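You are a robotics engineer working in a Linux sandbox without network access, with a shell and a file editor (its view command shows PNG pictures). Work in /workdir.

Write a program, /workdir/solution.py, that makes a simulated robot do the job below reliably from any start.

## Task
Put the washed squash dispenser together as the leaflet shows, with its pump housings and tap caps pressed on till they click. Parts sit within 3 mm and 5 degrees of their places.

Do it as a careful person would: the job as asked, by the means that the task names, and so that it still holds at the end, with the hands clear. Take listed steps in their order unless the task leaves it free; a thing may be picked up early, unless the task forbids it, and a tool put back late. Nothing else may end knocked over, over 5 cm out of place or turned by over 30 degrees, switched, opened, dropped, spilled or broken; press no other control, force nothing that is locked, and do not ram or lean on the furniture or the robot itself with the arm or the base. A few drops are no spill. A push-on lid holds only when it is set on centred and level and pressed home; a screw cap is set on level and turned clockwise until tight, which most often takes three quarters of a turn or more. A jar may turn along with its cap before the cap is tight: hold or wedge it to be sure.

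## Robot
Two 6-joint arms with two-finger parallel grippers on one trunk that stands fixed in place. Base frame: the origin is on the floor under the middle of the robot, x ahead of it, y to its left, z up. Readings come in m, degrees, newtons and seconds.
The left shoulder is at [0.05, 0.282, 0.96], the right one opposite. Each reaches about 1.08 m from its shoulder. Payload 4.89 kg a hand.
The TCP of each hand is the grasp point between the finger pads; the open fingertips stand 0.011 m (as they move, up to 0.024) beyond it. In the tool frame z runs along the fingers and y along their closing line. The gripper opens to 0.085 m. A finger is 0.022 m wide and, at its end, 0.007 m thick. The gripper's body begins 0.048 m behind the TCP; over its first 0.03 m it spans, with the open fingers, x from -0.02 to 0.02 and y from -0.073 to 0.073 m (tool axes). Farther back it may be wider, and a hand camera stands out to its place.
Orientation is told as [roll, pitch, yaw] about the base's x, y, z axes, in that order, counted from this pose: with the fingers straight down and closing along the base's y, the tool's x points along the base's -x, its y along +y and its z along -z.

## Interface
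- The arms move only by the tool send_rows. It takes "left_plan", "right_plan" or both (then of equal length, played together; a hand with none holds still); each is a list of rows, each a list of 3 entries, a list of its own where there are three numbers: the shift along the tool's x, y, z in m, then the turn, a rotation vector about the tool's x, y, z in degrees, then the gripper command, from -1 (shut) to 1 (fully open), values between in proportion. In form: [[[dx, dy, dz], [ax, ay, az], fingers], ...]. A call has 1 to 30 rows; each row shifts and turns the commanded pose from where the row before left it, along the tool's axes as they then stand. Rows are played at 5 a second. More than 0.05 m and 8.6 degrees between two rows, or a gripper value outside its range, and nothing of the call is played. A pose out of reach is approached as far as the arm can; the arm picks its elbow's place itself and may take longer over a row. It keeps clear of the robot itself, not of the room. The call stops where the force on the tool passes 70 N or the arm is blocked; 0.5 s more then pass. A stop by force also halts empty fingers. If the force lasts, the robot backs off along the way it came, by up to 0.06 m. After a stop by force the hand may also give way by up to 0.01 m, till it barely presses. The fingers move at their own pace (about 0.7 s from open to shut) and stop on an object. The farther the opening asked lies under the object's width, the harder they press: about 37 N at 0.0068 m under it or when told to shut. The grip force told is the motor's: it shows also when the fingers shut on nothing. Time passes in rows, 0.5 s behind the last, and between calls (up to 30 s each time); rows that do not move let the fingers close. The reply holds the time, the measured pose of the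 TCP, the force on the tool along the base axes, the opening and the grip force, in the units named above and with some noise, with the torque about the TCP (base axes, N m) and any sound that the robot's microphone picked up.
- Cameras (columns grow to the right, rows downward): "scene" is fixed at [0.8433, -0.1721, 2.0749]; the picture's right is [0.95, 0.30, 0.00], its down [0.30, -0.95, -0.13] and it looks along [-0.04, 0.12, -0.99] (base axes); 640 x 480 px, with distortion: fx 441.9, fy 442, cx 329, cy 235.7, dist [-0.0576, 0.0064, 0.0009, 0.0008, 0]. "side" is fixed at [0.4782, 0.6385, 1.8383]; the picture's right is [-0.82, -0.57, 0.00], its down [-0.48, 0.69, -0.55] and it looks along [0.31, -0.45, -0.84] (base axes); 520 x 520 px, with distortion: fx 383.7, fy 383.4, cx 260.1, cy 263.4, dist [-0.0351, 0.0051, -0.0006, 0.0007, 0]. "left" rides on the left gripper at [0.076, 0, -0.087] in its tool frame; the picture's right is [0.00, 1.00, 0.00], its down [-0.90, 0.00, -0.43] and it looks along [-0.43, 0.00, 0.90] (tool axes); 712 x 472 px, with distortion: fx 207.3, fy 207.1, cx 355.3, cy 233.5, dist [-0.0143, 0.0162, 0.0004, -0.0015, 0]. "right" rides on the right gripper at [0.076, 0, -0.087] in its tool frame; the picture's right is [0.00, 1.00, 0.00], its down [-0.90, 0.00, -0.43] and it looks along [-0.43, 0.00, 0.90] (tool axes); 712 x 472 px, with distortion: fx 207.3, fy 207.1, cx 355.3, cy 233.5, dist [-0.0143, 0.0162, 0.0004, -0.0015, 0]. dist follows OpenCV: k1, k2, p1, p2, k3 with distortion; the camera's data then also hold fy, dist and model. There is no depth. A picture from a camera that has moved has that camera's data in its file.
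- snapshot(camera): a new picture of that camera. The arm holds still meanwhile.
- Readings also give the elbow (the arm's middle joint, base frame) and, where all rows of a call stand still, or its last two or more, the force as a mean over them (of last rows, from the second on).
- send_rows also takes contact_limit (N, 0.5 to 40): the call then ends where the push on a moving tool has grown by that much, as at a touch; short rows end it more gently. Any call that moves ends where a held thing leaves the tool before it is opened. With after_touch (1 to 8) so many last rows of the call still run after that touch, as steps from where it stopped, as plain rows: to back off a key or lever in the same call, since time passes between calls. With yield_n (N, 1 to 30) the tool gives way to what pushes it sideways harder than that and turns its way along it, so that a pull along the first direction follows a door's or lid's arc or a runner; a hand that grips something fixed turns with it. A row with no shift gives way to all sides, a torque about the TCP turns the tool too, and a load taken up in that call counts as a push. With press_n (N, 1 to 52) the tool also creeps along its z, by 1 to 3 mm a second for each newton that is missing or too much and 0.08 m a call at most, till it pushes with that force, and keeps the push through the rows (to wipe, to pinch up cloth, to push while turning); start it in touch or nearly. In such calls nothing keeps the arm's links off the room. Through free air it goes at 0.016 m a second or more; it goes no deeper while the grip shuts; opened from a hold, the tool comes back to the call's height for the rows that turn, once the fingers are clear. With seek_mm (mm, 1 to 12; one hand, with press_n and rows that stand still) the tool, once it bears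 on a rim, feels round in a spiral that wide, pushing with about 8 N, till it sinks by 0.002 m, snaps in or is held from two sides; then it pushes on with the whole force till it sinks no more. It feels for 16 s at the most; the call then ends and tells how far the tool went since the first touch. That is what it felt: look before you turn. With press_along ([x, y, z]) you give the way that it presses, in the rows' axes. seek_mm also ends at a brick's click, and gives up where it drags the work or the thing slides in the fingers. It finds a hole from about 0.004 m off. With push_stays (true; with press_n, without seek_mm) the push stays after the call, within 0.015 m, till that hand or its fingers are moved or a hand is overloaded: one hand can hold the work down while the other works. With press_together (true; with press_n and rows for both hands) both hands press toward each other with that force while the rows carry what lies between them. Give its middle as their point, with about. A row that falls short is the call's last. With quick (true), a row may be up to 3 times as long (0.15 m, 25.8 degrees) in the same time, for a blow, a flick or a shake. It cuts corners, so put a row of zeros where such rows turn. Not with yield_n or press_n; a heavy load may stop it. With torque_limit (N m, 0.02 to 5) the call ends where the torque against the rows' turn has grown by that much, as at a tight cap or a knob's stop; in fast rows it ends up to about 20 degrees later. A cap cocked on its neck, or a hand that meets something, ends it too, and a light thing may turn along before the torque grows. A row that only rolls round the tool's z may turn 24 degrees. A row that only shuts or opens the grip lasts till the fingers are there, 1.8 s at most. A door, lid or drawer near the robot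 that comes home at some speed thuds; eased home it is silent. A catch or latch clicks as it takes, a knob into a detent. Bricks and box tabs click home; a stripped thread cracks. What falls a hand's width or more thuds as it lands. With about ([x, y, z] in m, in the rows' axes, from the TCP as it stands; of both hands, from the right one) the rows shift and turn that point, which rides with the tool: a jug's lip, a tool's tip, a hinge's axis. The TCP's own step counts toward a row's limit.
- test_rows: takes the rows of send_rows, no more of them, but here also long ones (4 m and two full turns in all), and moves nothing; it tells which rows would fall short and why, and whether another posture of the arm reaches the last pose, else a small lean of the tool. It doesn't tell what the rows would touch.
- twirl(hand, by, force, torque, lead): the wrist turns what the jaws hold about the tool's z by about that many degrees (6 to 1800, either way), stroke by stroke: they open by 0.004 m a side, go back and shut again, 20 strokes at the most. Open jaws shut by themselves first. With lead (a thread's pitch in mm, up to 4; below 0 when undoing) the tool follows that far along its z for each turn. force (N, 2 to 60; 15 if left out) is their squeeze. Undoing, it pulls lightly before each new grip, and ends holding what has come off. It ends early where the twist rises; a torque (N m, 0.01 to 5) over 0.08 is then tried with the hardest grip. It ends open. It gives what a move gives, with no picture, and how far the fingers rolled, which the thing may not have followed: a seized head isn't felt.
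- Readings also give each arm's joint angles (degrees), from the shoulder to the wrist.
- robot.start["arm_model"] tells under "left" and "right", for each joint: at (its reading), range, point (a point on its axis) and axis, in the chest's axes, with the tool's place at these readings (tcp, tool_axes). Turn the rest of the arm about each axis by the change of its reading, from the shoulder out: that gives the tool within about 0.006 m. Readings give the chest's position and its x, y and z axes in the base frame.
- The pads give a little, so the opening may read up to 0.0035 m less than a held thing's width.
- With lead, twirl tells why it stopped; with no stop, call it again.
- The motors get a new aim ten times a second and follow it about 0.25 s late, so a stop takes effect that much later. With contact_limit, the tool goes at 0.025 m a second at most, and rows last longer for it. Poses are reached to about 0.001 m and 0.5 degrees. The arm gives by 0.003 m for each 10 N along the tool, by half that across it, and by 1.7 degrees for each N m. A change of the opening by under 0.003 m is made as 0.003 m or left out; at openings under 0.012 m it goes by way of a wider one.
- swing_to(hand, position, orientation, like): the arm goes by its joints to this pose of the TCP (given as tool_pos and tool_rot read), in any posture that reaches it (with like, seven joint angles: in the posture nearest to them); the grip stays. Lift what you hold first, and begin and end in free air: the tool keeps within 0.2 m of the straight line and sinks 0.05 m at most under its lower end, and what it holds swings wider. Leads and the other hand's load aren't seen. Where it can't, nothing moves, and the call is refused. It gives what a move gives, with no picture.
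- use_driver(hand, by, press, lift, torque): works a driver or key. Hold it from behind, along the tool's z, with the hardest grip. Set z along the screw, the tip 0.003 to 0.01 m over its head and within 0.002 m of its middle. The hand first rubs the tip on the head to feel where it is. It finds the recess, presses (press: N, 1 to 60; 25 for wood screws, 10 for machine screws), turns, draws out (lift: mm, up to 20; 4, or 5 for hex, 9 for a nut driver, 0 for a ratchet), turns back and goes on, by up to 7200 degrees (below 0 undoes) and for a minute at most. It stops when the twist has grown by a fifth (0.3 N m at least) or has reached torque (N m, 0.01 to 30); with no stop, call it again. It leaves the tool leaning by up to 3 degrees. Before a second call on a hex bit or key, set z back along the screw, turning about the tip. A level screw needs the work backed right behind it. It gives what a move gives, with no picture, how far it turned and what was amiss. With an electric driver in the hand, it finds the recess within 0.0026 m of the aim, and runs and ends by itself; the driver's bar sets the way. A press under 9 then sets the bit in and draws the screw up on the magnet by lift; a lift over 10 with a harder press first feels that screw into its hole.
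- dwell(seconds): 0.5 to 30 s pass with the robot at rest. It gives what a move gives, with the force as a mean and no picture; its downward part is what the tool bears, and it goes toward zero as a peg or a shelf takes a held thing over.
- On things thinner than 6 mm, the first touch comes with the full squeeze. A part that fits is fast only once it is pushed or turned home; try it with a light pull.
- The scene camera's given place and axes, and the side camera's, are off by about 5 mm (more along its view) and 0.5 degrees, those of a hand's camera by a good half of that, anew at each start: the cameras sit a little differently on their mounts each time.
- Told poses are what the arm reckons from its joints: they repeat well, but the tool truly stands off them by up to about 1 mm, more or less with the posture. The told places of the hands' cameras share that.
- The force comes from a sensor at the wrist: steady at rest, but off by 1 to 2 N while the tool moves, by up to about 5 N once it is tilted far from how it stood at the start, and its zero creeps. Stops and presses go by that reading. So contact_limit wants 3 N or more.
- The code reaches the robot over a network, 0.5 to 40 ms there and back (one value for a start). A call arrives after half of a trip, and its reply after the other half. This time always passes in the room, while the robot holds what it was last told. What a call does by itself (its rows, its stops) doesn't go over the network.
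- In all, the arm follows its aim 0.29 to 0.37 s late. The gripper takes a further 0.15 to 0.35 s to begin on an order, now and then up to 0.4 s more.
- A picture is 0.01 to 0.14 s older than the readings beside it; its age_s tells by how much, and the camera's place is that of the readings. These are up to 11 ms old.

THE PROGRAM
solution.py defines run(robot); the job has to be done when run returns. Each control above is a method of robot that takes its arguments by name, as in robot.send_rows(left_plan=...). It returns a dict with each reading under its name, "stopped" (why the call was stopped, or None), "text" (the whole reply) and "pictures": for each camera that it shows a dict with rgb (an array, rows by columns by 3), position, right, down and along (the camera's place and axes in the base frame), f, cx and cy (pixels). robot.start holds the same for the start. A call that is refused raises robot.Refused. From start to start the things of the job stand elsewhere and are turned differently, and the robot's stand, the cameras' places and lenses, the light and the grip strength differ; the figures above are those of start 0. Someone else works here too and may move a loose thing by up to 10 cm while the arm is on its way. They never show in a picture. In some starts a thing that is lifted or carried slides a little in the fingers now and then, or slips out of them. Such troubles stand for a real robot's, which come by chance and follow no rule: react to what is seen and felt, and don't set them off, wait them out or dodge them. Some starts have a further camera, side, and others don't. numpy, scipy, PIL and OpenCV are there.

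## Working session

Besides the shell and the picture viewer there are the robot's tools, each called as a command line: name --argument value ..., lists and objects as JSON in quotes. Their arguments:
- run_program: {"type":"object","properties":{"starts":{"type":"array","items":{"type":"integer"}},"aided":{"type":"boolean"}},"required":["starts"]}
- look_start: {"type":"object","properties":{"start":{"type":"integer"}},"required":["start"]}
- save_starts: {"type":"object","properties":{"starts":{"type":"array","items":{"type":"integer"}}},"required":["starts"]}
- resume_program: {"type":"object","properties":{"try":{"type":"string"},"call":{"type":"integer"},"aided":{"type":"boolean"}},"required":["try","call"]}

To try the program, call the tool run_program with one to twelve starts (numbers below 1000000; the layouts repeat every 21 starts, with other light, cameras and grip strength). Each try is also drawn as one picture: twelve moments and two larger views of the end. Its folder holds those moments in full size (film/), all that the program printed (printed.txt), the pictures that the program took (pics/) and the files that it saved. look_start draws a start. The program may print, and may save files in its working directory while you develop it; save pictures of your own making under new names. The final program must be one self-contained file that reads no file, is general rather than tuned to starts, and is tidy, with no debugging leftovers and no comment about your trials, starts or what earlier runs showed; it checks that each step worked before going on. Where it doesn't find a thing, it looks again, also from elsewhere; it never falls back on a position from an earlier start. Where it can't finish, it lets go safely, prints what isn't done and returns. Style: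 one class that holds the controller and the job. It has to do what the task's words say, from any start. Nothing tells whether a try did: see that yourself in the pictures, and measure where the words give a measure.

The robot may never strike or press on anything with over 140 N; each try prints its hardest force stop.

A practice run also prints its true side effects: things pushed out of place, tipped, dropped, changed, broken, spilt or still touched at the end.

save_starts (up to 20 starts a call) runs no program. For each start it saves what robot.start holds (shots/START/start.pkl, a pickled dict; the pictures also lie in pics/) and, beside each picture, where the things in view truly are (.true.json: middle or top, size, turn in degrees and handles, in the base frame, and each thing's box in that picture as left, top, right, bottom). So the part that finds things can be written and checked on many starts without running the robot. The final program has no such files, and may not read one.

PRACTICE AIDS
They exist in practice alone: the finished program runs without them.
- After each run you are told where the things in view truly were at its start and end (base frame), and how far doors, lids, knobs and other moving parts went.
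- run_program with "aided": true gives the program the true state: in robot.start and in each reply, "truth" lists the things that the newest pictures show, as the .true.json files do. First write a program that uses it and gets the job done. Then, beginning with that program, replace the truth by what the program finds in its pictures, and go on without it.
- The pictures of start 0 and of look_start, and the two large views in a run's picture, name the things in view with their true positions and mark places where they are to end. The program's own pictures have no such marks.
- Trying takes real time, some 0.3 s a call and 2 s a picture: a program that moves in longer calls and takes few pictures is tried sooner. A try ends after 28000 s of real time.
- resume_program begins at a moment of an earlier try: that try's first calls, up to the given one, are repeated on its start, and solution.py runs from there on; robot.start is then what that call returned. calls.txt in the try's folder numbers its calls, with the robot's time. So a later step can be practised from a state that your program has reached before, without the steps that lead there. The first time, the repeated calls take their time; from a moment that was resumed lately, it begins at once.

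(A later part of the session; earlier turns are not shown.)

```bash
cd /workdir; ls -la . dev runs; cat dev/core.py
```

```text
.:
total 40
drwxr-xr-x  7 agent agent 4096 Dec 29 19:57 .
drwxr-xr-x 22 root  root  4096 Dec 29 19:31 ..
drwxr-xr-x  2 agent agent 4096 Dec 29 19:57 dev
drwxr-xr-x  2 agent agent 4096 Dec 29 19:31 pics
drwxr-xr-x  6 agent agent 4096 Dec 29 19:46 runs
drwxr-xr-x 22 agent agent 4096 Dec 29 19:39 shots
-rw-r--r--  1 agent agent 6439 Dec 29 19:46 solution.py
drwxr-xr-x  3 agent agent 4096 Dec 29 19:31 start0

dev:
total 100
drwxr-xr-x 2 agent agent  4096 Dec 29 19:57 .
drwxr-xr-x 7 agent agent  4096 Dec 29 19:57 ..
-rw-r--r-- 1 agent agent  2846 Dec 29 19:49 ba.py
-rw-r--r-- 1 agent agent   793 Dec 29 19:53 base1.pkl
-rw-r--r-- 1 agent agent  2807 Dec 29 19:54 base2.pkl
-rw-r--r-- 1 agent agent   293 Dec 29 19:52 cal0.pkl
-rw-r--r-- 1 agent agent 16309 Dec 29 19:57 core.py
-rw-r--r-- 1 agent agent   295 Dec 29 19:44 crop.py
-rw-r--r-- 1 agent agent  7340 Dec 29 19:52 ef.py
-rw-r--r-- 1 agent agent  1071 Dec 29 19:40 geo.py
-rw-r--r-- 1 agent agent  4679 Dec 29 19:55 grip.pkl
-rw-r--r-- 1 agent agent  2544 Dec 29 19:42 lib0.py
-rw-r--r-- 1 agent agent  4068 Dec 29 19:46 lib1.py
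-rw-r--r-- 1 agent agent  2774 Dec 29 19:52 m_base.py
-rw-r--r-- 1 agent agent  3590 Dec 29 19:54 m_grip.py
-rw-r--r-- 1 agent agent  4900 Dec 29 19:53 m_parts.py
-rw-r--r-- 1 agent agent  2037 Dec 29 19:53 m_parts2.py
-rw-r--r-- 1 agent agent   630 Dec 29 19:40 mont.py
-rw-r--r-- 1 agent agent   744 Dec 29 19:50 zoom.py

runs:
total 24
drwxr-xr-x 6 agent agent 4096 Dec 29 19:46 .
drwxr-xr-x 7 agent agent 4096 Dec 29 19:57 ..
drwxr-xr-x 3 agent agent 4096 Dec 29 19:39 002_start1
drwxr-xr-x 4 agent agent 4096 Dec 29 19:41 003_start0
drwxr-xr-x 4 agent agent 4096 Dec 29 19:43 004_start0
drwxr-xr-x 4 agent agent 4096 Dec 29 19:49 005_start0
from types import SimpleNamespace as Record

import cv2
import numpy as np
from scipy.spatial.transform import Rotation

MM = 0.001
UP = np.array([0.0, 0.0, 1.0])
SIDE = {"left": 1, "right": -1}

# ---------------------------------------------------------------- poses


def frame(position=(0, 0, 0), rotation=None):
    pose = np.eye(4)
    pose[:3, 3] = position
    if rotation is not None:
        pose[:3, :3] = rotation
    return pose


def turn(axes, degrees):
    return Rotation.from_euler(axes, degrees, degrees=True).as_matrix()


def spin(vector):
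    return Rotation.from_rotvec(vector, degrees=True).as_matrix()


def spin_of(rotation):
    return Rotation.from_matrix(rotation).as_rotvec(degrees=True)


def upright(position, yaw=0.0):
    return frame(position, turn("z", yaw))


def shifted(pose, shift):
    return frame(pose[:3, 3] + shift, pose[:3, :3])


def inverse(pose):
    return frame(-pose[:3, :3].T @ pose[:3, 3], pose[:3, :3].T)


def apply(pose, points):
    return np.asarray(points) @ pose[:3, :3].T + pose[:3, 3]


def yaw_of(pose):
    return np.degrees(np.arctan2(pose[1, 0], pose[0, 0]))


def tilt_of(pose):
    return np.degrees(np.arccos(np.clip(pose[2, 2], -1, 1)))


def wrap(degrees, period=360.0):
    return (degrees + period / 2) % period - period / 2


# ---------------------------------------------------------------- arm and hand

FINGERS_DOWN = np.diag([-1.0, 1.0, -1.0])
UPPER_ARM, FOREARM, WRIST_ASIDE, WRIST_AHEAD, HAND = 0.425, 0.392, 0.134, 0.1, 0.242
OPEN = 0.085
CAMERA_MOUNT = frame([0.0764, 0, -0.0868], turn("y", -25.57) @ turn("z", 90))


def leaning(heading, lean, camera_on_top=True):
    """Tool axes with the fingers leaning towards the heading and closing level."""
    return turn("yz", [-lean, heading]) @ FINGERS_DOWN @ turn("z", 180 * camera_on_top)


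def shoulder(hand):
    return np.array([0.06, 0.42 * SIDE[hand], 0.96])


def joints_for(hand, poses):
    """Joint angles for tool poses, and how far the arm is from being stretched out."""
    x, y, z = (poses[..., :3, i] for i in range(3))
    wrist = poses[..., :3, 3] - HAND * z - shoulder(hand)
    radius = np.maximum(np.hypot(wrist[..., 0], wrist[..., 1]), WRIST_ASIDE)
    pan = np.arctan2(wrist[..., 1], wrist[..., 0]) + SIDE[hand] * np.arcsin(WRIST_ASIDE / radius)
    ahead = np.stack([np.cos(pan), np.sin(pan), 0 * pan], -1)
    left = np.cross(UP, ahead)
    axis = np.cross(z, left)
    axis /= np.linalg.norm(axis, axis=-1, keepdims=True) + 1e-9
    wrist = wrist - WRIST_AHEAD * axis
    out, up = (wrist * ahead).sum(-1), wrist[..., 2]
    span = np.hypot(out, up)
    elbow = np.arccos(np.clip((span**2 - UPPER_ARM**2 - FOREARM**2) / (2 * UPPER_ARM * FOREARM), -1, 1))
    lift = np.arctan2(out, up) - np.arctan2(FOREARM * np.sin(elbow), UPPER_ARM + FOREARM * np.cos(elbow))
    pitch = np.arctan2(axis[..., 2], (axis * ahead).sum(-1))
    swing = np.arcsin(np.clip((z * left).sum(-1), -1, 1))
    roll = np.arctan2((axis * y).sum(-1), -(axis * x).sum(-1))
    return np.degrees(np.stack([pan, lift, elbow, pitch, swing, roll], -1)), UPPER_ARM + FOREARM - span


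def arm_at(hand, joints):
    """Tool poses for joint angles, and the corners of the arm from the elbow to the wrist."""
    pan, lift, elbow, pitch, swing, roll = np.moveaxis(np.radians(joints)[..., None], -2, 0)
    ahead = np.concatenate([np.cos(pan), np.sin(pan), 0 * pan], -1)
    left = np.cross(UP, ahead)
    first = shoulder(hand) + UPPER_ARM * (ahead * np.sin(lift) + UP * np.cos(lift))
    second = first + FOREARM * (ahead * np.sin(lift + elbow) + UP * np.cos(lift + elbow))
    third = second - SIDE[hand] * WRIST_ASIDE * left
    axis = ahead * np.cos(pitch) + UP * np.sin(pitch)
    fourth = third + WRIST_AHEAD * axis
    z = (ahead * np.sin(pitch) - UP * np.cos(pitch)) * np.cos(swing) + left * np.sin(swing)
    x = -axis * np.cos(roll) - np.cross(z, axis) * np.sin(roll)
    poses = np.zeros(z.shape[:-1] + (4, 4))
    poses[..., :3, :] = np.stack([x, np.cross(z, x), z, fourth + HAND * z], -1)
    poses[..., 3, 3] = 1
    return poses, np.stack([first, second, third, fourth], -2)


def fingertip(gap):
    """How far the fingertips stand beyond the TCP at this opening."""
    return np.sqrt(0.0575**2 - (gap / 2 - 0.0055) ** 2) - 0.033


def hand_blocks(gap):
    """Convex pieces that cover the gripper as its own camera sees it (tool axes)."""
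    y, tip = gap / 2 / MM, fingertip(gap) / MM
    outlines = [(12, [(y, tip), (y + 8, tip), (y + 8, tip - 38), (y, tip - 38)]),
                (8, [(y + 6, tip - 6), (y + 14, tip - 12), (y + 15, tip - 38), (y + 28, tip - 46), (y + 6, tip - 50)]),
                (19, [(y + 1, tip - 42), (y + 13, tip - 38), (y + 16, tip - 46), (20, -80), (5, -75)]),
                (14, [(y + 18, tip - 46), (y + 31, tip - 45), (max(y + 30, 60), -75), (y + 18, -75)]),
                (20, [(0, -48), (24, -48), (30, -75), (0, -75)])]
    return [np.array([(x, side * b, c) for x in (-half, half) for b, c in points]) * MM
            for half, points in outlines for side in (-1, 1)]


# ---------------------------------------------------------------- cameras

# Each channel is a mix of red, green and blue in which a part stands out from what lies round it.
CHANNELS = {"dark": (-0.5, -0.5, 0), "light": (0.33, 0.33, 0.33), "any": (0.33, 0.33, 0.33),
            "white": (0, 0, 1), "red": (1, -1.3, 0), "blue": (-0.55, 0, 1), "steel": (-1.1, 0, 1.6)}


def make_view(picture, pose):
    rgb = np.asarray(picture["rgb"])
    return Record(rgb=rgb, pose=pose, focal=np.array([picture["f"], picture.get("fy", picture["f"])]),
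                  centre=np.array([picture["cx"], picture["cy"]]), dist=np.array(picture.get("dist", [0.0] * 5)),
                  free=np.ones(rgb.shape[:2], np.uint8), channels={})


def project(view, points):
    local = (points - view.pose[:3, 3]) @ view.pose[:3, :3]
    depth = np.maximum(local[..., 2], 1e-3)
    x, y = local[..., 0] / depth, local[..., 1] / depth
    r2 = np.minimum(x * x + y * y, 5.0)
    k1, k2, p1, p2, k3 = view.dist
    gain = 1 + r2 * (k1 + r2 * (k2 + r2 * k3))
    bent = np.stack([x * gain + 2 * p1 * x * y + p2 * (r2 + 2 * x * x),
                     y * gain + p1 * (r2 + 2 * y * y) + 2 * p2 * x * y], -1)
    return np.clip(bent * view.focal + view.centre, -5000, 5000)


def sample(image, pixels, mode=cv2.INTER_LINEAR):
    grid = pixels.astype(np.float32).reshape(-1, pixels.shape[-2], 2)
    values = cv2.remap(image, grid, None, mode, borderMode=cv2.BORDER_CONSTANT, borderValue=0)
    return values.reshape(pixels.shape[:-1] + image.shape[2:])


def cover(view, points, margin=3):
    """Mark the convex hull of these points as hiding what lies behind it."""
    hull = cv2.convexHull(project(view, points).astype(np.int32))
    cv2.fillConvexPoly(view.free, hull, 0)
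    cv2.polylines(view.free, [hull], True, 0, 2 * margin + 1)


def channel(view, name):
    if name not in view.channels:
        mix = view.rgb.astype(np.float32) @ np.array(CHANNELS[name], np.float32)
        view.channels[name] = cv2.GaussianBlur(mix, (0, 0), 0.6)
    return view.channels[name]


# ---------------------------------------------------------------- outlines (mm, in the part's frame)
# An edge is (points, tangents, outward directions, channel); eye is the camera's place.


def ring(radius, z, colour, inward=False, at=(0, 0), keep=None):
    angle = np.linspace(0, 2 * np.pi, int(np.clip(2.5 * radius, 20, 64)), endpoint=False)
    out = np.c_[np.cos(angle), np.sin(angle), 0 * angle]
    points = np.array([*at, z]) + radius * out
    chosen = np.ones(len(out), bool) if keep is None else keep(points, -out if inward else out)
    return points[chosen], np.cross(UP, out)[chosen], (-out if inward else out)[chosen], colour


def stroke(a, b, out, colour, count=16):
    a, b = np.array(a, float), np.array(b, float)
    along = np.linspace(0.08, 0.92, count)[:, None]
    return (a + (b - a) * along, np.tile((b - a) / np.linalg.norm(b - a), (count, 1)),
            np.tile(np.array(out, float), (count, 1)), colour)


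def facing(eye, wanted=True):
    return lambda points, out: (((eye - points) * out).sum(1) > 0) == wanted


def flanks(eye, radius, low, high, colour, at=(0, 0)):
    """The two straight sides of a cylinder's silhouette."""
    away = eye[:2] - at
    if np.linalg.norm(away) * (high - low) < 4 * np.linalg.norm(eye - [*at, high]) or np.linalg.norm(away) < 1.5 * radius:
        return []
    edges = []
    for side in (-1, 1):
        angle = np.arctan2(away[1], away[0]) + side * np.arccos(radius / np.linalg.norm(away))
        out = np.array([np.cos(angle), np.sin(angle), 0])
        foot = np.array([*at, 0]) + radius * out
        edges.append(stroke(foot + low * UP, foot + high * UP, out, colour, 6))
    return edges


def drum(eye, radius, low, high, colour):
    return [ring(radius, high, colour, keep=facing(eye, eye[2] < high)),
            ring(radius, low, colour, keep=facing(eye, eye[2] > low))] + flanks(eye, radius, low, high, colour)


def slab(eye, half_x, half_y, low, high, colour, centre=0.0):
    edges = []
    for out, along in (((1, 0), (0, 1)), ((-1, 0), (0, 1)), ((0, 1), (1, 0)), ((0, -1), (1, 0))):
        middle = np.array(out) * (half_x, half_y) + (centre, 0)
        reach = np.array(along) * (half_x, half_y)
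        z = low if (eye[:2] - middle) @ out > 0 else high
        edges.append(stroke([*(middle - reach), z], [*(middle + reach), z], [*out, 0], colour,
                            int(8 + reach.sum() / 4)))
    return edges


def seal_edges(eye):
    return drum(eye, 29, 0.5, 9.3, "red") + [ring(23.1, 9, "red", True, keep=facing(eye, False)),
                                             ring(23.1, 0.5, "red", True, keep=facing(eye))]


def bush_edges(eye):
    return [ring(5.95, 14, "white"), ring(3.2, 14, "white", True)]


def impeller_edges(eye):
    return drum(eye, 17.9, 0, 6.5, "dark")


def housing_edges(eye):
    return drum(eye, 25.3, 0.3, 27.3, "blue") + [ring(6.3, 40, "blue", True)]


def tube_edges(eye):
    return [ring(6, 64, "white"), ring(3.8, 64, "white", True)] + flanks(eye, 6, 20, 60, "white")


def piston_edges(eye):
    return [ring(5.9, 44, "white", keep=facing(eye, False)), ring(6.8, 0.5, "red", keep=facing(eye))] + flanks(eye, 6, 24, 44, "white") + flanks(eye, 6.8, 0, 22, "red")


def cap_edges(eye):
    return drum(eye, 16.8, 0, 24, "dark") + drum(eye, 9.7, 24, 30, "red")


def pan_edges(eye):
    return slab(eye, 28, 105, 0.5, 21.7, "dark")


def grid_edges(eye):
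    return slab(eye, 23.5, 100.5, 0, 17, "steel")


def lid_edges(eye):
    return slab(eye, 71.7, 58.7, 7.7, 10, "dark")


TAP = (-128.0, 0.0)


def tap_edges(eye):
    return [ring(12.3, 44, "white", at=TAP), ring(7.5, 44, "white", True, at=TAP)]


def bowl_edges(eye):
    return ([ring(35, 9.7, "light", keep=facing(eye, False)), ring(29.6, 9.7, "light", True)] + tap_edges(eye)
            + slab(eye, 70.2, 56.7, 134.7, 134.7, "white", -21))


def hub_edges(eye, at=(0, 0)):
    return [ring(21.8, 163, "light", at=at)]


def base_edges(eye):
    edges = hub_edges(eye, (0, 63)) + hub_edges(eye, (0, -63))
    if eye[0] < 50:
        edges.append(stroke([55.4, -115, 133.5], [55.4, 115, 133.5], [1, 0, 0], "dark", 30))
    z = 0 if eye[0] < -171 else 10
    if eye[0] < -80:
        edges.append(stroke([-171.4, -128, z], [-171.4, 128, z], [-1, 0, 0], "dark", 30))
    for side in (-1, 1):
        if side * eye[1] < 120:
            edges.append(stroke([-85, side * 129, 139], [45, side * 129, 139], [0, side, 0], "dark", 20))
        if eye[0] < -100:
            z = 0 if side * eye[1] > 130 else 10
            edges.append(stroke([-171, side * 130.4, z], [-105, side * 130.4, z], [0, side, 0], "dark", 10))
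    return edges


# Straight edges of one open finger and the palm: two ends, the outward direction and the number of samples.
GRIPPER_LINES = [
    ((12.09, -71.54, -59.43), (12.11, -73.58, -43.15), (0.7, -0.7, -0.1), 16),
    ((-11.56, -59.94, -55.39), (-11.58, -61.69, -41.83), (-0.5, 0.8, 0.1), 12),
    ((17.04, -39.35, -54.9), (16.9, -30.83, -64.94), (0.2, -0.7, -0.6), 12),
    ((16.66, -30.55, -46.85), (16.7, -21.04, -57.95), (0.0, 0.8, 0.7), 12),
    ((-9.12, -41.9, 3.91), (-9.94, -42.29, -25.84), (-0.4, 0.9, 0.0), 12),
    ((7.1, -42.06, 10.6), (-6.6, -42.23, 10.95), (0.0, 0.9, 0.4), 6),
    ((11.85, -47.55, 7.58), (10.74, -42.38, 8.99), (0.8, 0.0, 0.6), 5),
    ((7.38, -55.86, -10.14), (7.2, -56.02, -21.95), (0.6, -0.8, 0.0), 6),
    ((7.48, -66.29, -32.35), (6.66, -61.72, -29.75), (0.7, -0.2, 0.7), 6),
    ((10.01, -14.39, -47.32), (9.82, -8.0, -47.19), (0.5, 0.0, 0.9), 6),
    ((9.91, -6.28, -47.7), (9.72, -1.28, -48.94), (0.4, 0.2, 0.9), 5),
]


def gripper_edges(eye):
    return [stroke(*(np.array(line[:3]) * [1, side, 1]), "dark", line[3]) for line in GRIPPER_LINES for side in (-1, 1)]


def match_edges(view, edges, pose, reach):
    """For each visible outline point the nearest strong edge along its normal in the picture."""
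    steps = np.arange(-reach - 1, reach + 1.01, 0.25)
    found = []
    for points, tangents, outs, colour in edges(apply(inverse(pose), view.pose[:3, 3]) / MM):
        if not len(points):
            continue
        world = apply(pose, points * MM)
        pixels = project(view, world)
        seen = sample(view.free, pixels, cv2.INTER_NEAREST) > 0
        if not seen.any():
            continue
        world, pixels = world[seen], pixels[seen]
        along = project(view, world + 1e-4 * tangents[seen] @ pose[:3, :3].T) - pixels
        along /= np.linalg.norm(along, axis=1, keepdims=True) + 1e-12
        normal = along[:, ::-1] * [-1, 1]
        outward = project(view, world + 1e-4 * outs[seen] @ pose[:3, :3].T) - pixels
        normal *= np.where((normal * outward).sum(1) < 0, -1, 1)[:, None]
        line = pixels[:, None] + steps[:, None] * normal[:, None]
        profile = sum(sample(channel(view, colour), line + k * along[:, None], cv2.INTER_CUBIC) for k in (-1, 0, 1)) / 3
        drop = profile[:, :-4] - profile[:, 4:]
        if colour == "any":
            drop = np.abs(drop)
        before, here, after = drop[:, :-2], drop[:, 1:-1], drop[:, 2:]
        merit = here * ((here >= before) & (here > after)) * np.exp(-0.5 * (steps[3:-3] / reach) ** 2)
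        best = np.arange(len(merit)), merit.argmax(1)
        offset = steps[3:-3][best[1]] + 0.125 * (before - after)[best] / np.minimum((before - 2 * here + after)[best], -1e-6)
        strength = np.where(merit[best] > 0, here[best], 0)
        found.append(np.c_[points[seen] * MM, pixels + np.clip(offset, -reach - 1, reach + 1)[:, None] * normal, normal, strength])
    return np.vstack(found) if found else np.zeros((0, 8))


def fit(edges, views, guess, spread, reaches=(6, 4, 2.5, 1.5)):
    """Move a part from the guess till its outline lies on the edges in the views.

    spread: how far the guess may be off along (mm) and about (degrees) the part's axes."""
    def moved(x):
        return guess @ frame(x[:3] * MM, spin(x[3:]))

    def misses(x):
        pose = moved(x)
        return np.concatenate([((project(view, apply(pose, m[:, :3])) - m[:, 3:5]) * m[:, 5:7]).sum(1)
                               for view, m in zip(views, matches)])

    x, stiffness = np.zeros(6), 1 / np.maximum(spread, 1e-3) ** 2
    for reach in reaches:
        matches = [match_edges(view, edges, moved(x), reach) for view in views]
        strength = np.concatenate([m[:, 7] for m in matches])
        if len(strength) < 8:
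            return Record(pose=guess, score=0.0, count=0, doubt=np.array(spread, float))
        trust = np.clip((strength - 2) / 10, 0, 1)
        miss = misses(x)
        slope = np.stack([(misses(x + 1e-3 * step) - miss) / 1e-3 for step in np.eye(6)], 1)
        change = np.zeros(6)
        for width in np.geomspace(reach, max(0.35, reach / 6), 6):
            weight = trust / (1 + ((miss + slope @ change) / width) ** 2) / max(1.0, reach / 2) ** 2
            normal = slope.T @ (slope * weight[:, None]) + np.diag(stiffness)
            change = -np.linalg.solve(normal, slope.T @ (weight * miss) + stiffness * x)
        x = x + change
    good = (np.abs(misses(x)) < 0.8) & (strength > 4)
    return Record(pose=moved(x), score=good.mean(), count=int(good.sum()), doubt=np.sqrt(np.diag(np.linalg.inv(normal))))
```

```bash
cd /workdir; cat dev/lib1.py; cat solution.py | tail -80; cat dev/mont.py dev/crop.py dev/zoom.py
```

```text
import numpy as np, json, pickle
from scipy.spatial.transform import Rotation as Rot
R0=np.diag([-1.,1.,-1.]); UP=np.array([0,0,1.]); CAM=np.array([0.076,0,-0.087])
def rot(roll=0,pitch=0,yaw=0): return Rot.from_euler('xyz',[roll,pitch,yaw],degrees=True).as_matrix()@R0
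def rz(a): return Rot.from_euler('z',a,degrees=True).as_matrix()
def lean(az,th,roll=180): return rot(0,-th,az)@rz(roll)
SG={'left':1,'right':-1}
def ik(h,p,R):
    sg=SG[h]
    w=np.array(p)-0.242*R[:,2]-np.array([0.06,0.42*sg,0.96])
    r=np.hypot(w[0],w[1]); az=np.arctan2(w[1],w[0])+sg*np.arcsin(0.134/r)
    f=np.array([np.cos(az),np.sin(az),0]); l=np.array([-f[1],f[0],0])
    a6=np.cross(R[:,2],l); a6/=np.linalg.norm(a6)
    v=w-0.1*a6; d=np.hypot(v@f,v[2])
    if d>0.8169: return None
    el=np.arccos((d*d-0.425**2-0.392**2)/(2*0.425*0.392))
    sh=np.arctan2(v@f,v[2])-np.arctan2(0.392*np.sin(el),0.425+0.392*np.cos(el))
    return np.degrees([az,sh,el,np.arctan2(a6[2],a6@f),np.arcsin(R[:,2]@l),np.arctan2(a6@R[:,1],-a6@R[:,0])])
def fk(h,q):
    az,sh,el,w,s,r=np.radians(q); sg=SG[h]
    f=np.array([np.cos(az),np.sin(az),0]); l=np.array([-f[1],f[0],0])
    e=np.array([0.06,0.42*sg,0.96])+0.425*(f*np.sin(sh)+UP*np.cos(sh))
    w1=e+0.392*(f*np.sin(sh+el)+UP*np.cos(sh+el))
    a6=f*np.cos(w)+UP*np.sin(w); z=(f*np.sin(w)-UP*np.cos(w))*np.cos(s)+l*np.sin(s)
    R=np.c_[-a6,np.cross(z,-a6),z]@rz(np.degrees(r))
    return w1-sg*0.134*l+0.1*a6+0.242*z,R
class C:
    def __init__(s,robot):
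        s.r=robot; s.last=robot.start; s.g={'left':1.,'right':1.}; s.log=[]
        for h in s.g: s.g[h]=min(1,max(-1,s.last[h+'_finger_gap']/0.0425-1)) if s.last[h+'_grip_force']<5 else -1
    def pose(s,h): return np.array(s.last[h+'_tool_pos']),rot(*s.last[h+'_tool_rot'])
    def rows(s,h,poses):
        p,R=s.pose(h); out=[]
        for q,Q in poses:
            rv=Rot.from_matrix(R.T@Q).as_rotvec(degrees=True)
            out.append([(R.T@(q-p)).tolist(),rv.tolist(),float(s.g[h])]); p,R=q,Q
        return out
    def send(s,h,rows,**k):
        for i in range(0,len(rows),30):
            s.last=s.r.send_rows(**{h+'_plan':rows[i:i+30]},**k)
            if s.last['stopped']: print('STOP',s.last['stopped']);break
        return s.last
    def rep(s,tag,h,p,R):
        q,Q=s.pose(h)
        print(tag,h,np.round(p,4),'err',np.round((q-p)*1000,1),round(np.degrees(Rot.from_matrix(Q.T@R).magnitude()),2),'F',s.last[h+'_wrist_force'],'gap',s.last[h+'_finger_gap'],'t',s.last['clock'],s.last[h+'_joint angles'])
    def setgap(s,h,gap):
        if gap is not None: s.g[h]=min(1,max(-1,gap/0.0425-1))
    def go(s,h,p,R=None,gap=None,step=0.045,still=0,**k):
        p0,Ra=s.pose(h); p=np.array(p,float)
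        if R is None: R=Ra
        s.setgap(h,gap)
        rv=Rot.from_matrix(Ra.T@R).as_rotvec(degrees=True)
        n=int(max(1,np.ceil(np.linalg.norm(p-p0)/step),np.ceil(np.linalg.norm(rv)/8)))
        s.send(h,s.rows(h,[(p0+(p-p0)*t,Ra@Rot.from_rotvec(rv*t,degrees=True).as_matrix()) for t in list(np.arange(1,n+1)/n)+[1]*still]),**k)
        s.rep('go',h,p,R); return s.last
    def swing(s,h,p,R,gap=None,still=2):
        s.setgap(h,gap); p=np.array(p,float)
        a=ik(h,*s.pose(h)); b=ik(h,p,R)
        if b is None or abs(b[5])>174: print('UNREACH',p,b); return None
        n=1
        while True:
            ps=[fk(h,a+(b-a)*t) for t in np.arange(1,n+1)/n]
            rows=s.rows(h,ps+[ps[-1]]*still)
            if max(np.linalg.norm(r[0]) for r in rows)<0.048 and max(np.linalg.norm(r[1]) for r in rows)<8.4: break
            n+=1
        s.send(h,rows); s.rep('swing',h,p,R); return s.last
    def grip(s,h,gap):
        s.setgap(h,gap)
        s.send(h,[[[0,0,0],[0,0,0],float(s.g[h])]])
        print('grip',h,gap,s.last[h+'_finger_gap'],s.last[h+'_grip_force'],s.last[h+'_wrist_force'])
    def snap(s,c):
        o=s.r.snapshot(camera=c)
        s.log.append((c,{k:v for k,v in s.last.items() if k not in('pictures','text')},{k:v for k,v in o['pictures'][c].items()},o.get('truth')))
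        return o
    def save(s): pickle.dump(s.log,open('log.pkl','wb'))
        p0,Ra=s.pose(h); p=np.array(p,float)
        if R is None: R=Ra
        s.setgap(h,gap)
        rv=Rot.from_matrix(Ra.T@R).as_rotvec(degrees=True)
        n=int(max(1,np.ceil(np.linalg.norm(p-p0)/step),np.ceil(np.linalg.norm(rv)/8)))
        s.send(h,s.rows(h,[(p0+(p-p0)*t,Ra@Rot.from_rotvec(rv*t,degrees=True).as_matrix()) for t in list(np.arange(1,n+1)/n)+[1]*still]),**k)
        s.rep('go',h,p,R); return s.last
    def swing(s,h,p,R,gap=None,still=2):
        s.setgap(h,gap); p=np.array(p,float)
        a=ik(h,*s.pose(h)); b=ik(h,p,R)
        if b is None or abs(b[5])>174: print('UNREACH',p,b); return None
        n=1
        while True:
            ps=[fk(h,a+(b-a)*t) for t in np.arange(1,n+1)/n]
            rows=s.rows(h,ps+[ps[-1]]*still)
            if max(np.linalg.norm(r[0]) for r in rows)<0.048 and max(np.linalg.norm(r[1]) for r in rows)<8.4: break
            n+=1
        s.send(h,rows); s.rep('swing',h,p,R); return s.last
    def grip(s,h,gap):
        s.setgap(h,gap)
        s.send(h,[[[0,0,0],[0,0,0],float(s.g[h])]])
        print('grip',h,gap,s.last[h+'_finger_gap'],s.last[h+'_grip_force'],s.last[h+'_wrist_force'])
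    def snap(s,c):
        o=s.r.snapshot(camera=c)
        s.log.append((c,{k:v for k,v in s.last.items() if k not in('pictures','text')},{k:v for k,v in o['pictures'][c].items()},o.get('truth')))
        return o
    def save(s): pickle.dump(s.log,open('log.pkl','wb'))
def run(robot):
    c=C(robot)
    seen={}
    def look(h,tgt,dist,az,th,roll=180,off=(0,0)):
        # the target lies on a ray 10 degrees ahead of the camera axis
        R=lean(az,th,roll)
        d=R@np.array([-0.30,0,0.954]); cam=np.array(tgt)-dist*d+R@np.array([off[0],off[1],0])
        p=cam-R@CAM
        if c.swing(h,p,R,still=3) is None: return
        o=c.snap(h)
        for t in o['truth']:
            if t['name'] not in seen: seen[t['name']]=1; print(t)
    c.swing('right',[0.55,-0.3,1.15],rot())
    h='left'
    B=[0.92,0.01,0.87]
    c.swing(h,[0.65,0.25,1.1],rot())
    for az,th,roll,d in [(-20,10,0,.3),(-20,30,0,.25),(-50,35,-40,.25),(10,35,40,.25),(-20,35,90,.2),(-20,35,-90,.22),(-30,40,-130,.2),(-30,40,180,.2),(-35,55,180,.22),(-50,50,180,.2),(-30,75,180,.25)]:
        look(h,B,d,az,th,roll)
    look(h,[0.96,0.075,0.9],0.15,-35,40)
    look(h,[0.96,0.075,0.9],0.15,-35,60)
    look(h,[0.96,0.075,0.9],0.15,-35,40,off=(0.03,0))
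    look(h,[0.8,0.0,0.75],0.25,-40,30)
    look(h,[0.78,0.08,0.75],0.18,-35,50)
    c.go(h,c.pose(h)[0]+[0,0,0.1])
    look(h,[0.69,0.0,0.76],0.17,-45,30)
    look(h,[0.69,0.28,0.76],0.17,-20,30)
    look(h,[0.784,0.336,0.75],0.15,-15,40)
    look(h,[0.823,0.25,0.78],0.15,-20,40)
    c.go(h,c.pose(h)[0]+[0,0,0.15])
    look(h,[0.96,0.23,0.85],0.2,-20,40)
    look(h,[0.92,0.23,0.85],0.2,-20,60)
    look(h,[0.95,0.41,0.77],0.2,-10,40)
    look(h,[0.95,0.41,0.77],0.2,-10,60)
    c.swing(h,[0.55,0.35,1.15],lean(-15,40))
    for g in (0.085,0.06,0.04,0.02,0.012,0):
        c.grip(h,g); c.snap(h)
    h='right'
    c.swing(h,[0.65,-0.25,1.1],rot()); c.snap(h)
    c.swing(h,[0.6,-0.35,1.2],rot(-40,0,0)); c.snap(h)
    c.swing(h,[0.5,-0.25,1.3],rot(-40,20,0)); c.snap(h)
    c.swing(h,[0.65,-0.25,1.1],rot())
    for az,th,roll,d in [(20,10,0,.3),(20,30,0,.25),(50,35,40,.25),(-10,35,-40,.25),(20,35,-90,.2),(20,35,90,.22),(30,40,130,.2),(30,40,180,.2),(35,55,180,.22),(50,50,180,.2),(30,75,180,.25)]:
        look(h,B,d,az,th,roll)
    look(h,[0.96,-0.06,0.9],0.15,35,40)
    look(h,[0.95,-0.27,0.85],0.2,20,40)
    look(h,[0.85,-0.28,0.80],0.2,20,50)
    look(h,[0.78,-0.35,0.75],0.15,15,40)
    c.go(h,c.pose(h)[0]+[0,0,0.1])
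    look(h,[0.70,-0.40,0.80],0.15,15,40)
    look(h,[0.655,-0.233,0.78],0.15,25,40)
    look(h,[0.749,-0.093,0.76],0.15,35,40)
    c.swing(h,[0.6,-0.3,1.15],lean(25,40))
    c.save()
import sys,cv2,numpy as np
def mont(ims,cols,out,scale=1):
    ims=[cv2.resize(i,None,fx=scale,fy=scale,interpolation=cv2.INTER_CUBIC if scale>1 else cv2.INTER_AREA) for i in ims]
    h=max(i.shape[0] for i in ims); w=max(i.shape[1] for i in ims)
    rows=(len(ims)+cols-1)//cols
    M=np.zeros((rows*h,cols*w,3),np.uint8)
    for k,i in enumerate(ims):
        if i.ndim==2: i=cv2.cvtColor(i,cv2.COLOR_GRAY2BGR)
        M[k//cols*h:k//cols*h+i.shape[0],k%cols*w:k%cols*w+i.shape[1]]=i
    cv2.imwrite(out,M)
if __name__=='__main__':
    mont([cv2.imread(f) for f in sys.argv[4:]],int(sys.argv[2]),sys.argv[1],float(sys.argv[3]))
import sys,cv2
sys.path.insert(0,'/workdir/dev')
from mont import mont
ims=[]
for f in sys.argv[4:]:
    i=cv2.imread(f)[0:340,106:606][::-1,::-1].copy()
    cv2.putText(i,f.split('/')[-1][:-4],(3,12),0,0.4,(0,255,255),1); ims.append(i)
mont(ims,int(sys.argv[2]),sys.argv[1],float(sys.argv[3]))
import cv2,numpy as np
def zoom(rgb,x0,y0,x1,y1,s,gamma=1.0,grid=20):
    a=cv2.resize(rgb[y0:y1,x0:x1,::-1],None,fx=s,fy=s,interpolation=cv2.INTER_CUBIC)
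    a=(255*(a/255.)**gamma).astype(np.uint8)
    if grid:
        for x in range((x0//grid+1)*grid,x1,grid):
            X=int((x-x0+.5)*s); cv2.line(a,(X,0),(X,8),(0,255,255),1); cv2.putText(a,str(x),(X-12,20),0,0.4,(0,255,255),1)
        for y in range((y0//grid+1)*grid,y1,grid):
            Y=int((y-y0+.5)*s); cv2.line(a,(0,Y),(8,Y),(0,255,255),1); cv2.putText(a,str(y),(10,Y+4),0,0.4,(0,255,255),1)
        for x in range((x0//grid+1)*grid,x1,grid):
            for y in range((y0//grid+1)*grid,y1,grid): cv2.circle(a,(int((x-x0+.5)*s),int((y-y0+.5)*s)),1,(0,255,0),-1)
    return a
```

View /workdir/start0/pics/000_scene.png

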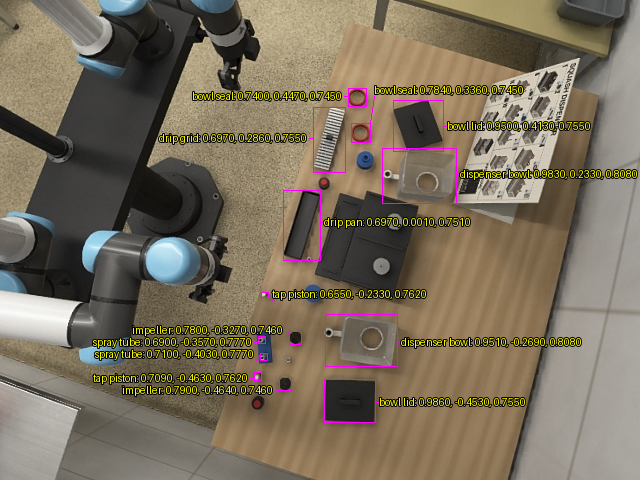

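View /workdir/start0/pics/000_side.png

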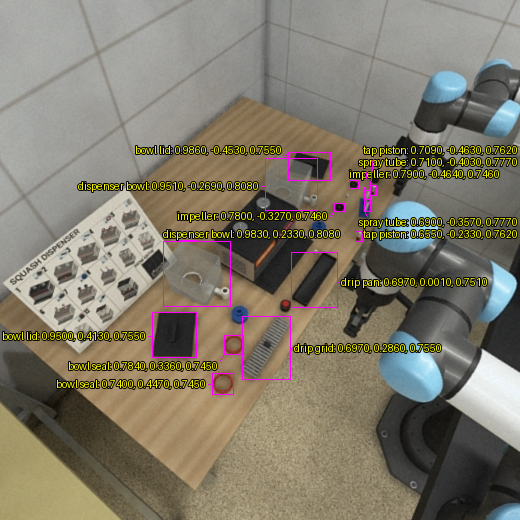

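```bash
cd /workdir; ls runs/005_start0/pics | head -80; cat shots/0/pics/000_scene.true.json | head -60; cat runs/005_start0/printed.txt | grep -v swing | head -60
```

```text
000_left.json
000_left.png
000_right.json
000_right.png
000_scene.json
000_scene.png
000_side.json
000_side.png
005_left.json
005_left.png
007_left.json
007_left.png
009_left.json
009_left.png
012_left.json
012_left.png
015_left.json
015_left.png
017_left.json
017_left.png
019_left.json
019_left.png
022_left.json
022_left.png
024_left.json
024_left.png
026_left.json
026_left.png
029_left.json
029_left.png
031_left.json
031_left.png
033_left.json
033_left.png
036_left.json
036_left.png
039_left.json
039_left.png
042_left.json
042_left.png
044_left.json
044_left.png
046_left.json
046_left.png
050_left.json
050_left.png
052_left.json
052_left.png
055_left.json
055_left.png
057_left.json
057_left.png
061_left.json
061_left.png
063_left.json
063_left.png
065_left.json
065_left.png
067_left.json
067_left.png
070_left.json
070_left.png
072_left.json
072_left.png
074_right.json
074_right.png
077_right.json
077_right.png
079_right.json
079_right.png
083_right.json
083_right.png
085_right.json
085_right.png
087_right.json
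087_right.png
090_right.json
090_right.png
093_right.json
093_right.png
{"time_s": 0.0, "things": [{"name": "drip pan", "centre": [0.697, 0.001, 0.751], "size": [0.21, 0.056, 0.022], "yaw": -89.0, "tilt": 0, "foot_top_z": [0.74, 0.762], "box": [283, 190, 320, 260]}, {"name": "drip grid", "centre": [0.697, 0.286, 0.755], "size": [0.201, 0.047, 0.031], "yaw": -88.0, "tilt": 0, "foot_top_z": [0.74, 0.771], "box": [313, 107, 345, 172]}, {"name": "bowl seal", "centre": [0.74, 0.447, 0.745], "size": [0.058, 0.058, 0.01], "yaw": 0.0, "tilt": 0, "foot_top_z": [0.74, 0.75], "box": [348, 88, 366, 106]}, {"name": "pump bush", "centre": [0.749, -0.093, 0.747], "size": [0.012, 0.012, 0.014], "yaw": -74.0, "tilt": 0, "foot_top_z": [0.74, 0.754]}, {"name": "impeller", "centre": [0.78, -0.327, 0.746], "size": [0.036, 0.034, 0.012], "yaw": -125.0, "tilt": 0, "foot_top_z": [0.74, 0.752], "box": [289, 331, 301, 344]}, {"name": "spray tube", "centre": [0.69, -0.357, 0.777], "size": [0.012, 0.012, 0.064], "yaw": -67.0, "tilt": 0, "foot_top_z": [0.745, 0.809], "box": [258, 336, 265, 343]}, {"name": "dispenser bowl", "centre": [0.983, 0.233, 0.808], "size": [0.114, 0.19, 0.135], "yaw": -81.0, "tilt": 0, "foot_top_z": [0.74, 0.875], "box": [382, 148, 456, 203]}, {"name": "tap piston", "centre": [0.655, -0.233, 0.762], "size": [0.014, 0.014, 0.045], "yaw": -1.0, "tilt": 0, "foot_top_z": [0.74, 0.785], "box": [261, 292, 268, 297]}, {"name": "bowl lid", "centre": [0.95, 0.413, 0.755], "size": [0.118, 0.144, 0.03], "yaw": -146.0, "tilt": 0, "foot_top_z": [0.74, 0.77], "box": [393, 100, 443, 151]}, {"name": "bowl seal", "centre": [0.784, 0.336, 0.745], "size": [0.058, 0.058, 0.01], "yaw": 158.0, "tilt": 0, "foot_top_z": [0.74, 0.75], "box": [351, 123, 370, 142]}, {"name": "pump bush", "centre": [0.779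, -0.394, 0.747], "size": [0.012, 0.012, 0.014], "yaw": -89.0, "tilt": 0, "foot_top_z": [0.74, 0.754]}, {"name": "impeller", "centre": [0.79, -0.464, 0.746], "size": [0.036, 0.034, 0.012], "yaw": 54.0, "tilt": 0, "foot_top_z": [0.74, 0.752], "box": [279, 377, 291, 390]}, {"name": "spray tube", "centre": [0.71, -0.403, 0.777], "size": [0.012, 0.012, 0.064], "yaw": -67.0, "tilt": 0, "foot_top_z": [0.745, 0.809], "box": [260, 353, 267, 360]}, {"name": "dispenser bowl", "centre": [0.951, -0.269, 0.808], "size": [0.114, 0.19, 0.135], "yaw": -81.0, "tilt": 0, "foot_top_z": [0.74, 0.875], "box": [325, 314, 397, 366]}, {"name": "tap piston", "centre": [0.709, -0.463, 0.762], "size": [0.014, 0.014, 0.045], "yaw": -37.0, "tilt": 0, "foot_top_z": [0.74, 0.785], "box": [254, 372, 261, 380]}, {"name": "bowl lid", "centre": [0.986, -0.453, 0.755], "size": [0.118, 0.144, 0.03], "yaw": -76.0, "tilt": 0, "foot_top_z": [0.74, 0.77], "box": [324, 379, 375, 422]}]}UNREACH [0.87453953 0.02654626 1.06374263] None
{'name': 'drip pan', 'centre': [0.697, 0.001, 0.751], 'size': [0.21, 0.056, 0.022], 'yaw': -89.0, 'tilt': 0, 'foot_top_z': [0.74, 0.762]}
{'name': 'drip grid', 'centre': [0.697, 0.286, 0.755], 'size': [0.201, 0.047, 0.031], 'yaw': -88.0, 'tilt': 0, 'foot_top_z': [0.74, 0.771]}
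{'name': 'bowl seal', 'centre': [0.74, 0.447, 0.745], 'size': [0.058, 0.058, 0.01], 'yaw': 0.0, 'tilt': 0, 'foot_top_z': [0.74, 0.75]}
{'name': 'pump bush', 'centre': [0.749, -0.093, 0.747], 'size': [0.012, 0.012, 0.014], 'yaw': -74.0, 'tilt': 0, 'foot_top_z': [0.74, 0.754]}
{'name': 'impeller', 'centre': [0.78, -0.327, 0.746], 'size': [0.036, 0.034, 0.012], 'yaw': -125.0, 'tilt': 0, 'foot_top_z': [0.74, 0.752]}
{'name': 'spray tube', 'centre': [0.69, -0.357, 0.777], 'size': [0.012, 0.012, 0.064], 'yaw': -67.0, 'tilt': 0, 'foot_top_z': [0.745, 0.809]}
{'name': 'dispenser bowl', 'centre': [0.983, 0.233, 0.808], 'size': [0.114, 0.19, 0.135], 'yaw': -81.0, 'tilt': 0, 'foot_top_z': [0.74, 0.875]}
{'name': 'tap piston', 'centre': [0.655, -0.233, 0.762], 'size': [0.014, 0.014, 0.045], 'yaw': -1.0, 'tilt': 0, 'foot_top_z': [0.74, 0.785]}
{'name': 'bowl lid', 'centre': [0.95, 0.413, 0.755], 'size': [0.118, 0.144, 0.03], 'yaw': -146.0, 'tilt': 0, 'foot_top_z': [0.74, 0.77]}
UNREACH [0.79304364 0.08329829 0.90824516] [  -9.01160367   52.87685359   97.79022721   73.98704337  -20.24127726
 -174.32961955]
go left [0.7152 0.1249 0.8875] err [-0.3 -0.2  0. ] 0.0 F [-4.3, 3.5, -2.2] gap 0.0853 t 38.7 [6.2, 35.5, 0.0, 113.0, 194.6, 68.6, 160.8]
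go left [0.7675 0.2702 0.9425] err [0.  1.  0.4] 0.0 F [-3.2, 3.0, -2.1] gap 0.0853 t 48.1 [-3.4, 26.7, 0.0, 106.7, 170.7, 76.5, 160.9]
grip left 0.085 0.0853 0.0 [-3.5, 3.4, -1.7]
grip left 0.06 0.0605 0.1 [-3.6, 3.1, -1.8]
grip left 0.04 0.0403 0.0 [-3.6, 2.8, -1.8]
grip left 0.02 0.0205 0.1 [-3.4, 3.1, -1.9]
grip left 0.012 0.0124 0.1 [-3.4, 2.9, -1.6]
grip left 0 0.0 27.2 [-3.5, 3.1, -1.6]
UNREACH [ 0.87453953 -0.00654626  1.06374263] None
UNREACH [ 0.79304364 -0.06329829  0.90824516] [ 11.01758388  53.46154656  96.21254197  74.17946186  18.3121864
 174.9123873 ]
go right [ 0.7224 -0.3664  0.8874] err [ -1.3  -4.6 -14.6] 3.29 F [0.8, 0.7, 0.5] gap 0.0853 t 107.7 [-14.2, 29.0, 0.0, 119.2, 184.5, 71.7, 157.0]
STOP stopped in row 5 (right hand): the arm was blocked; the commanded pose is now the measured one
```

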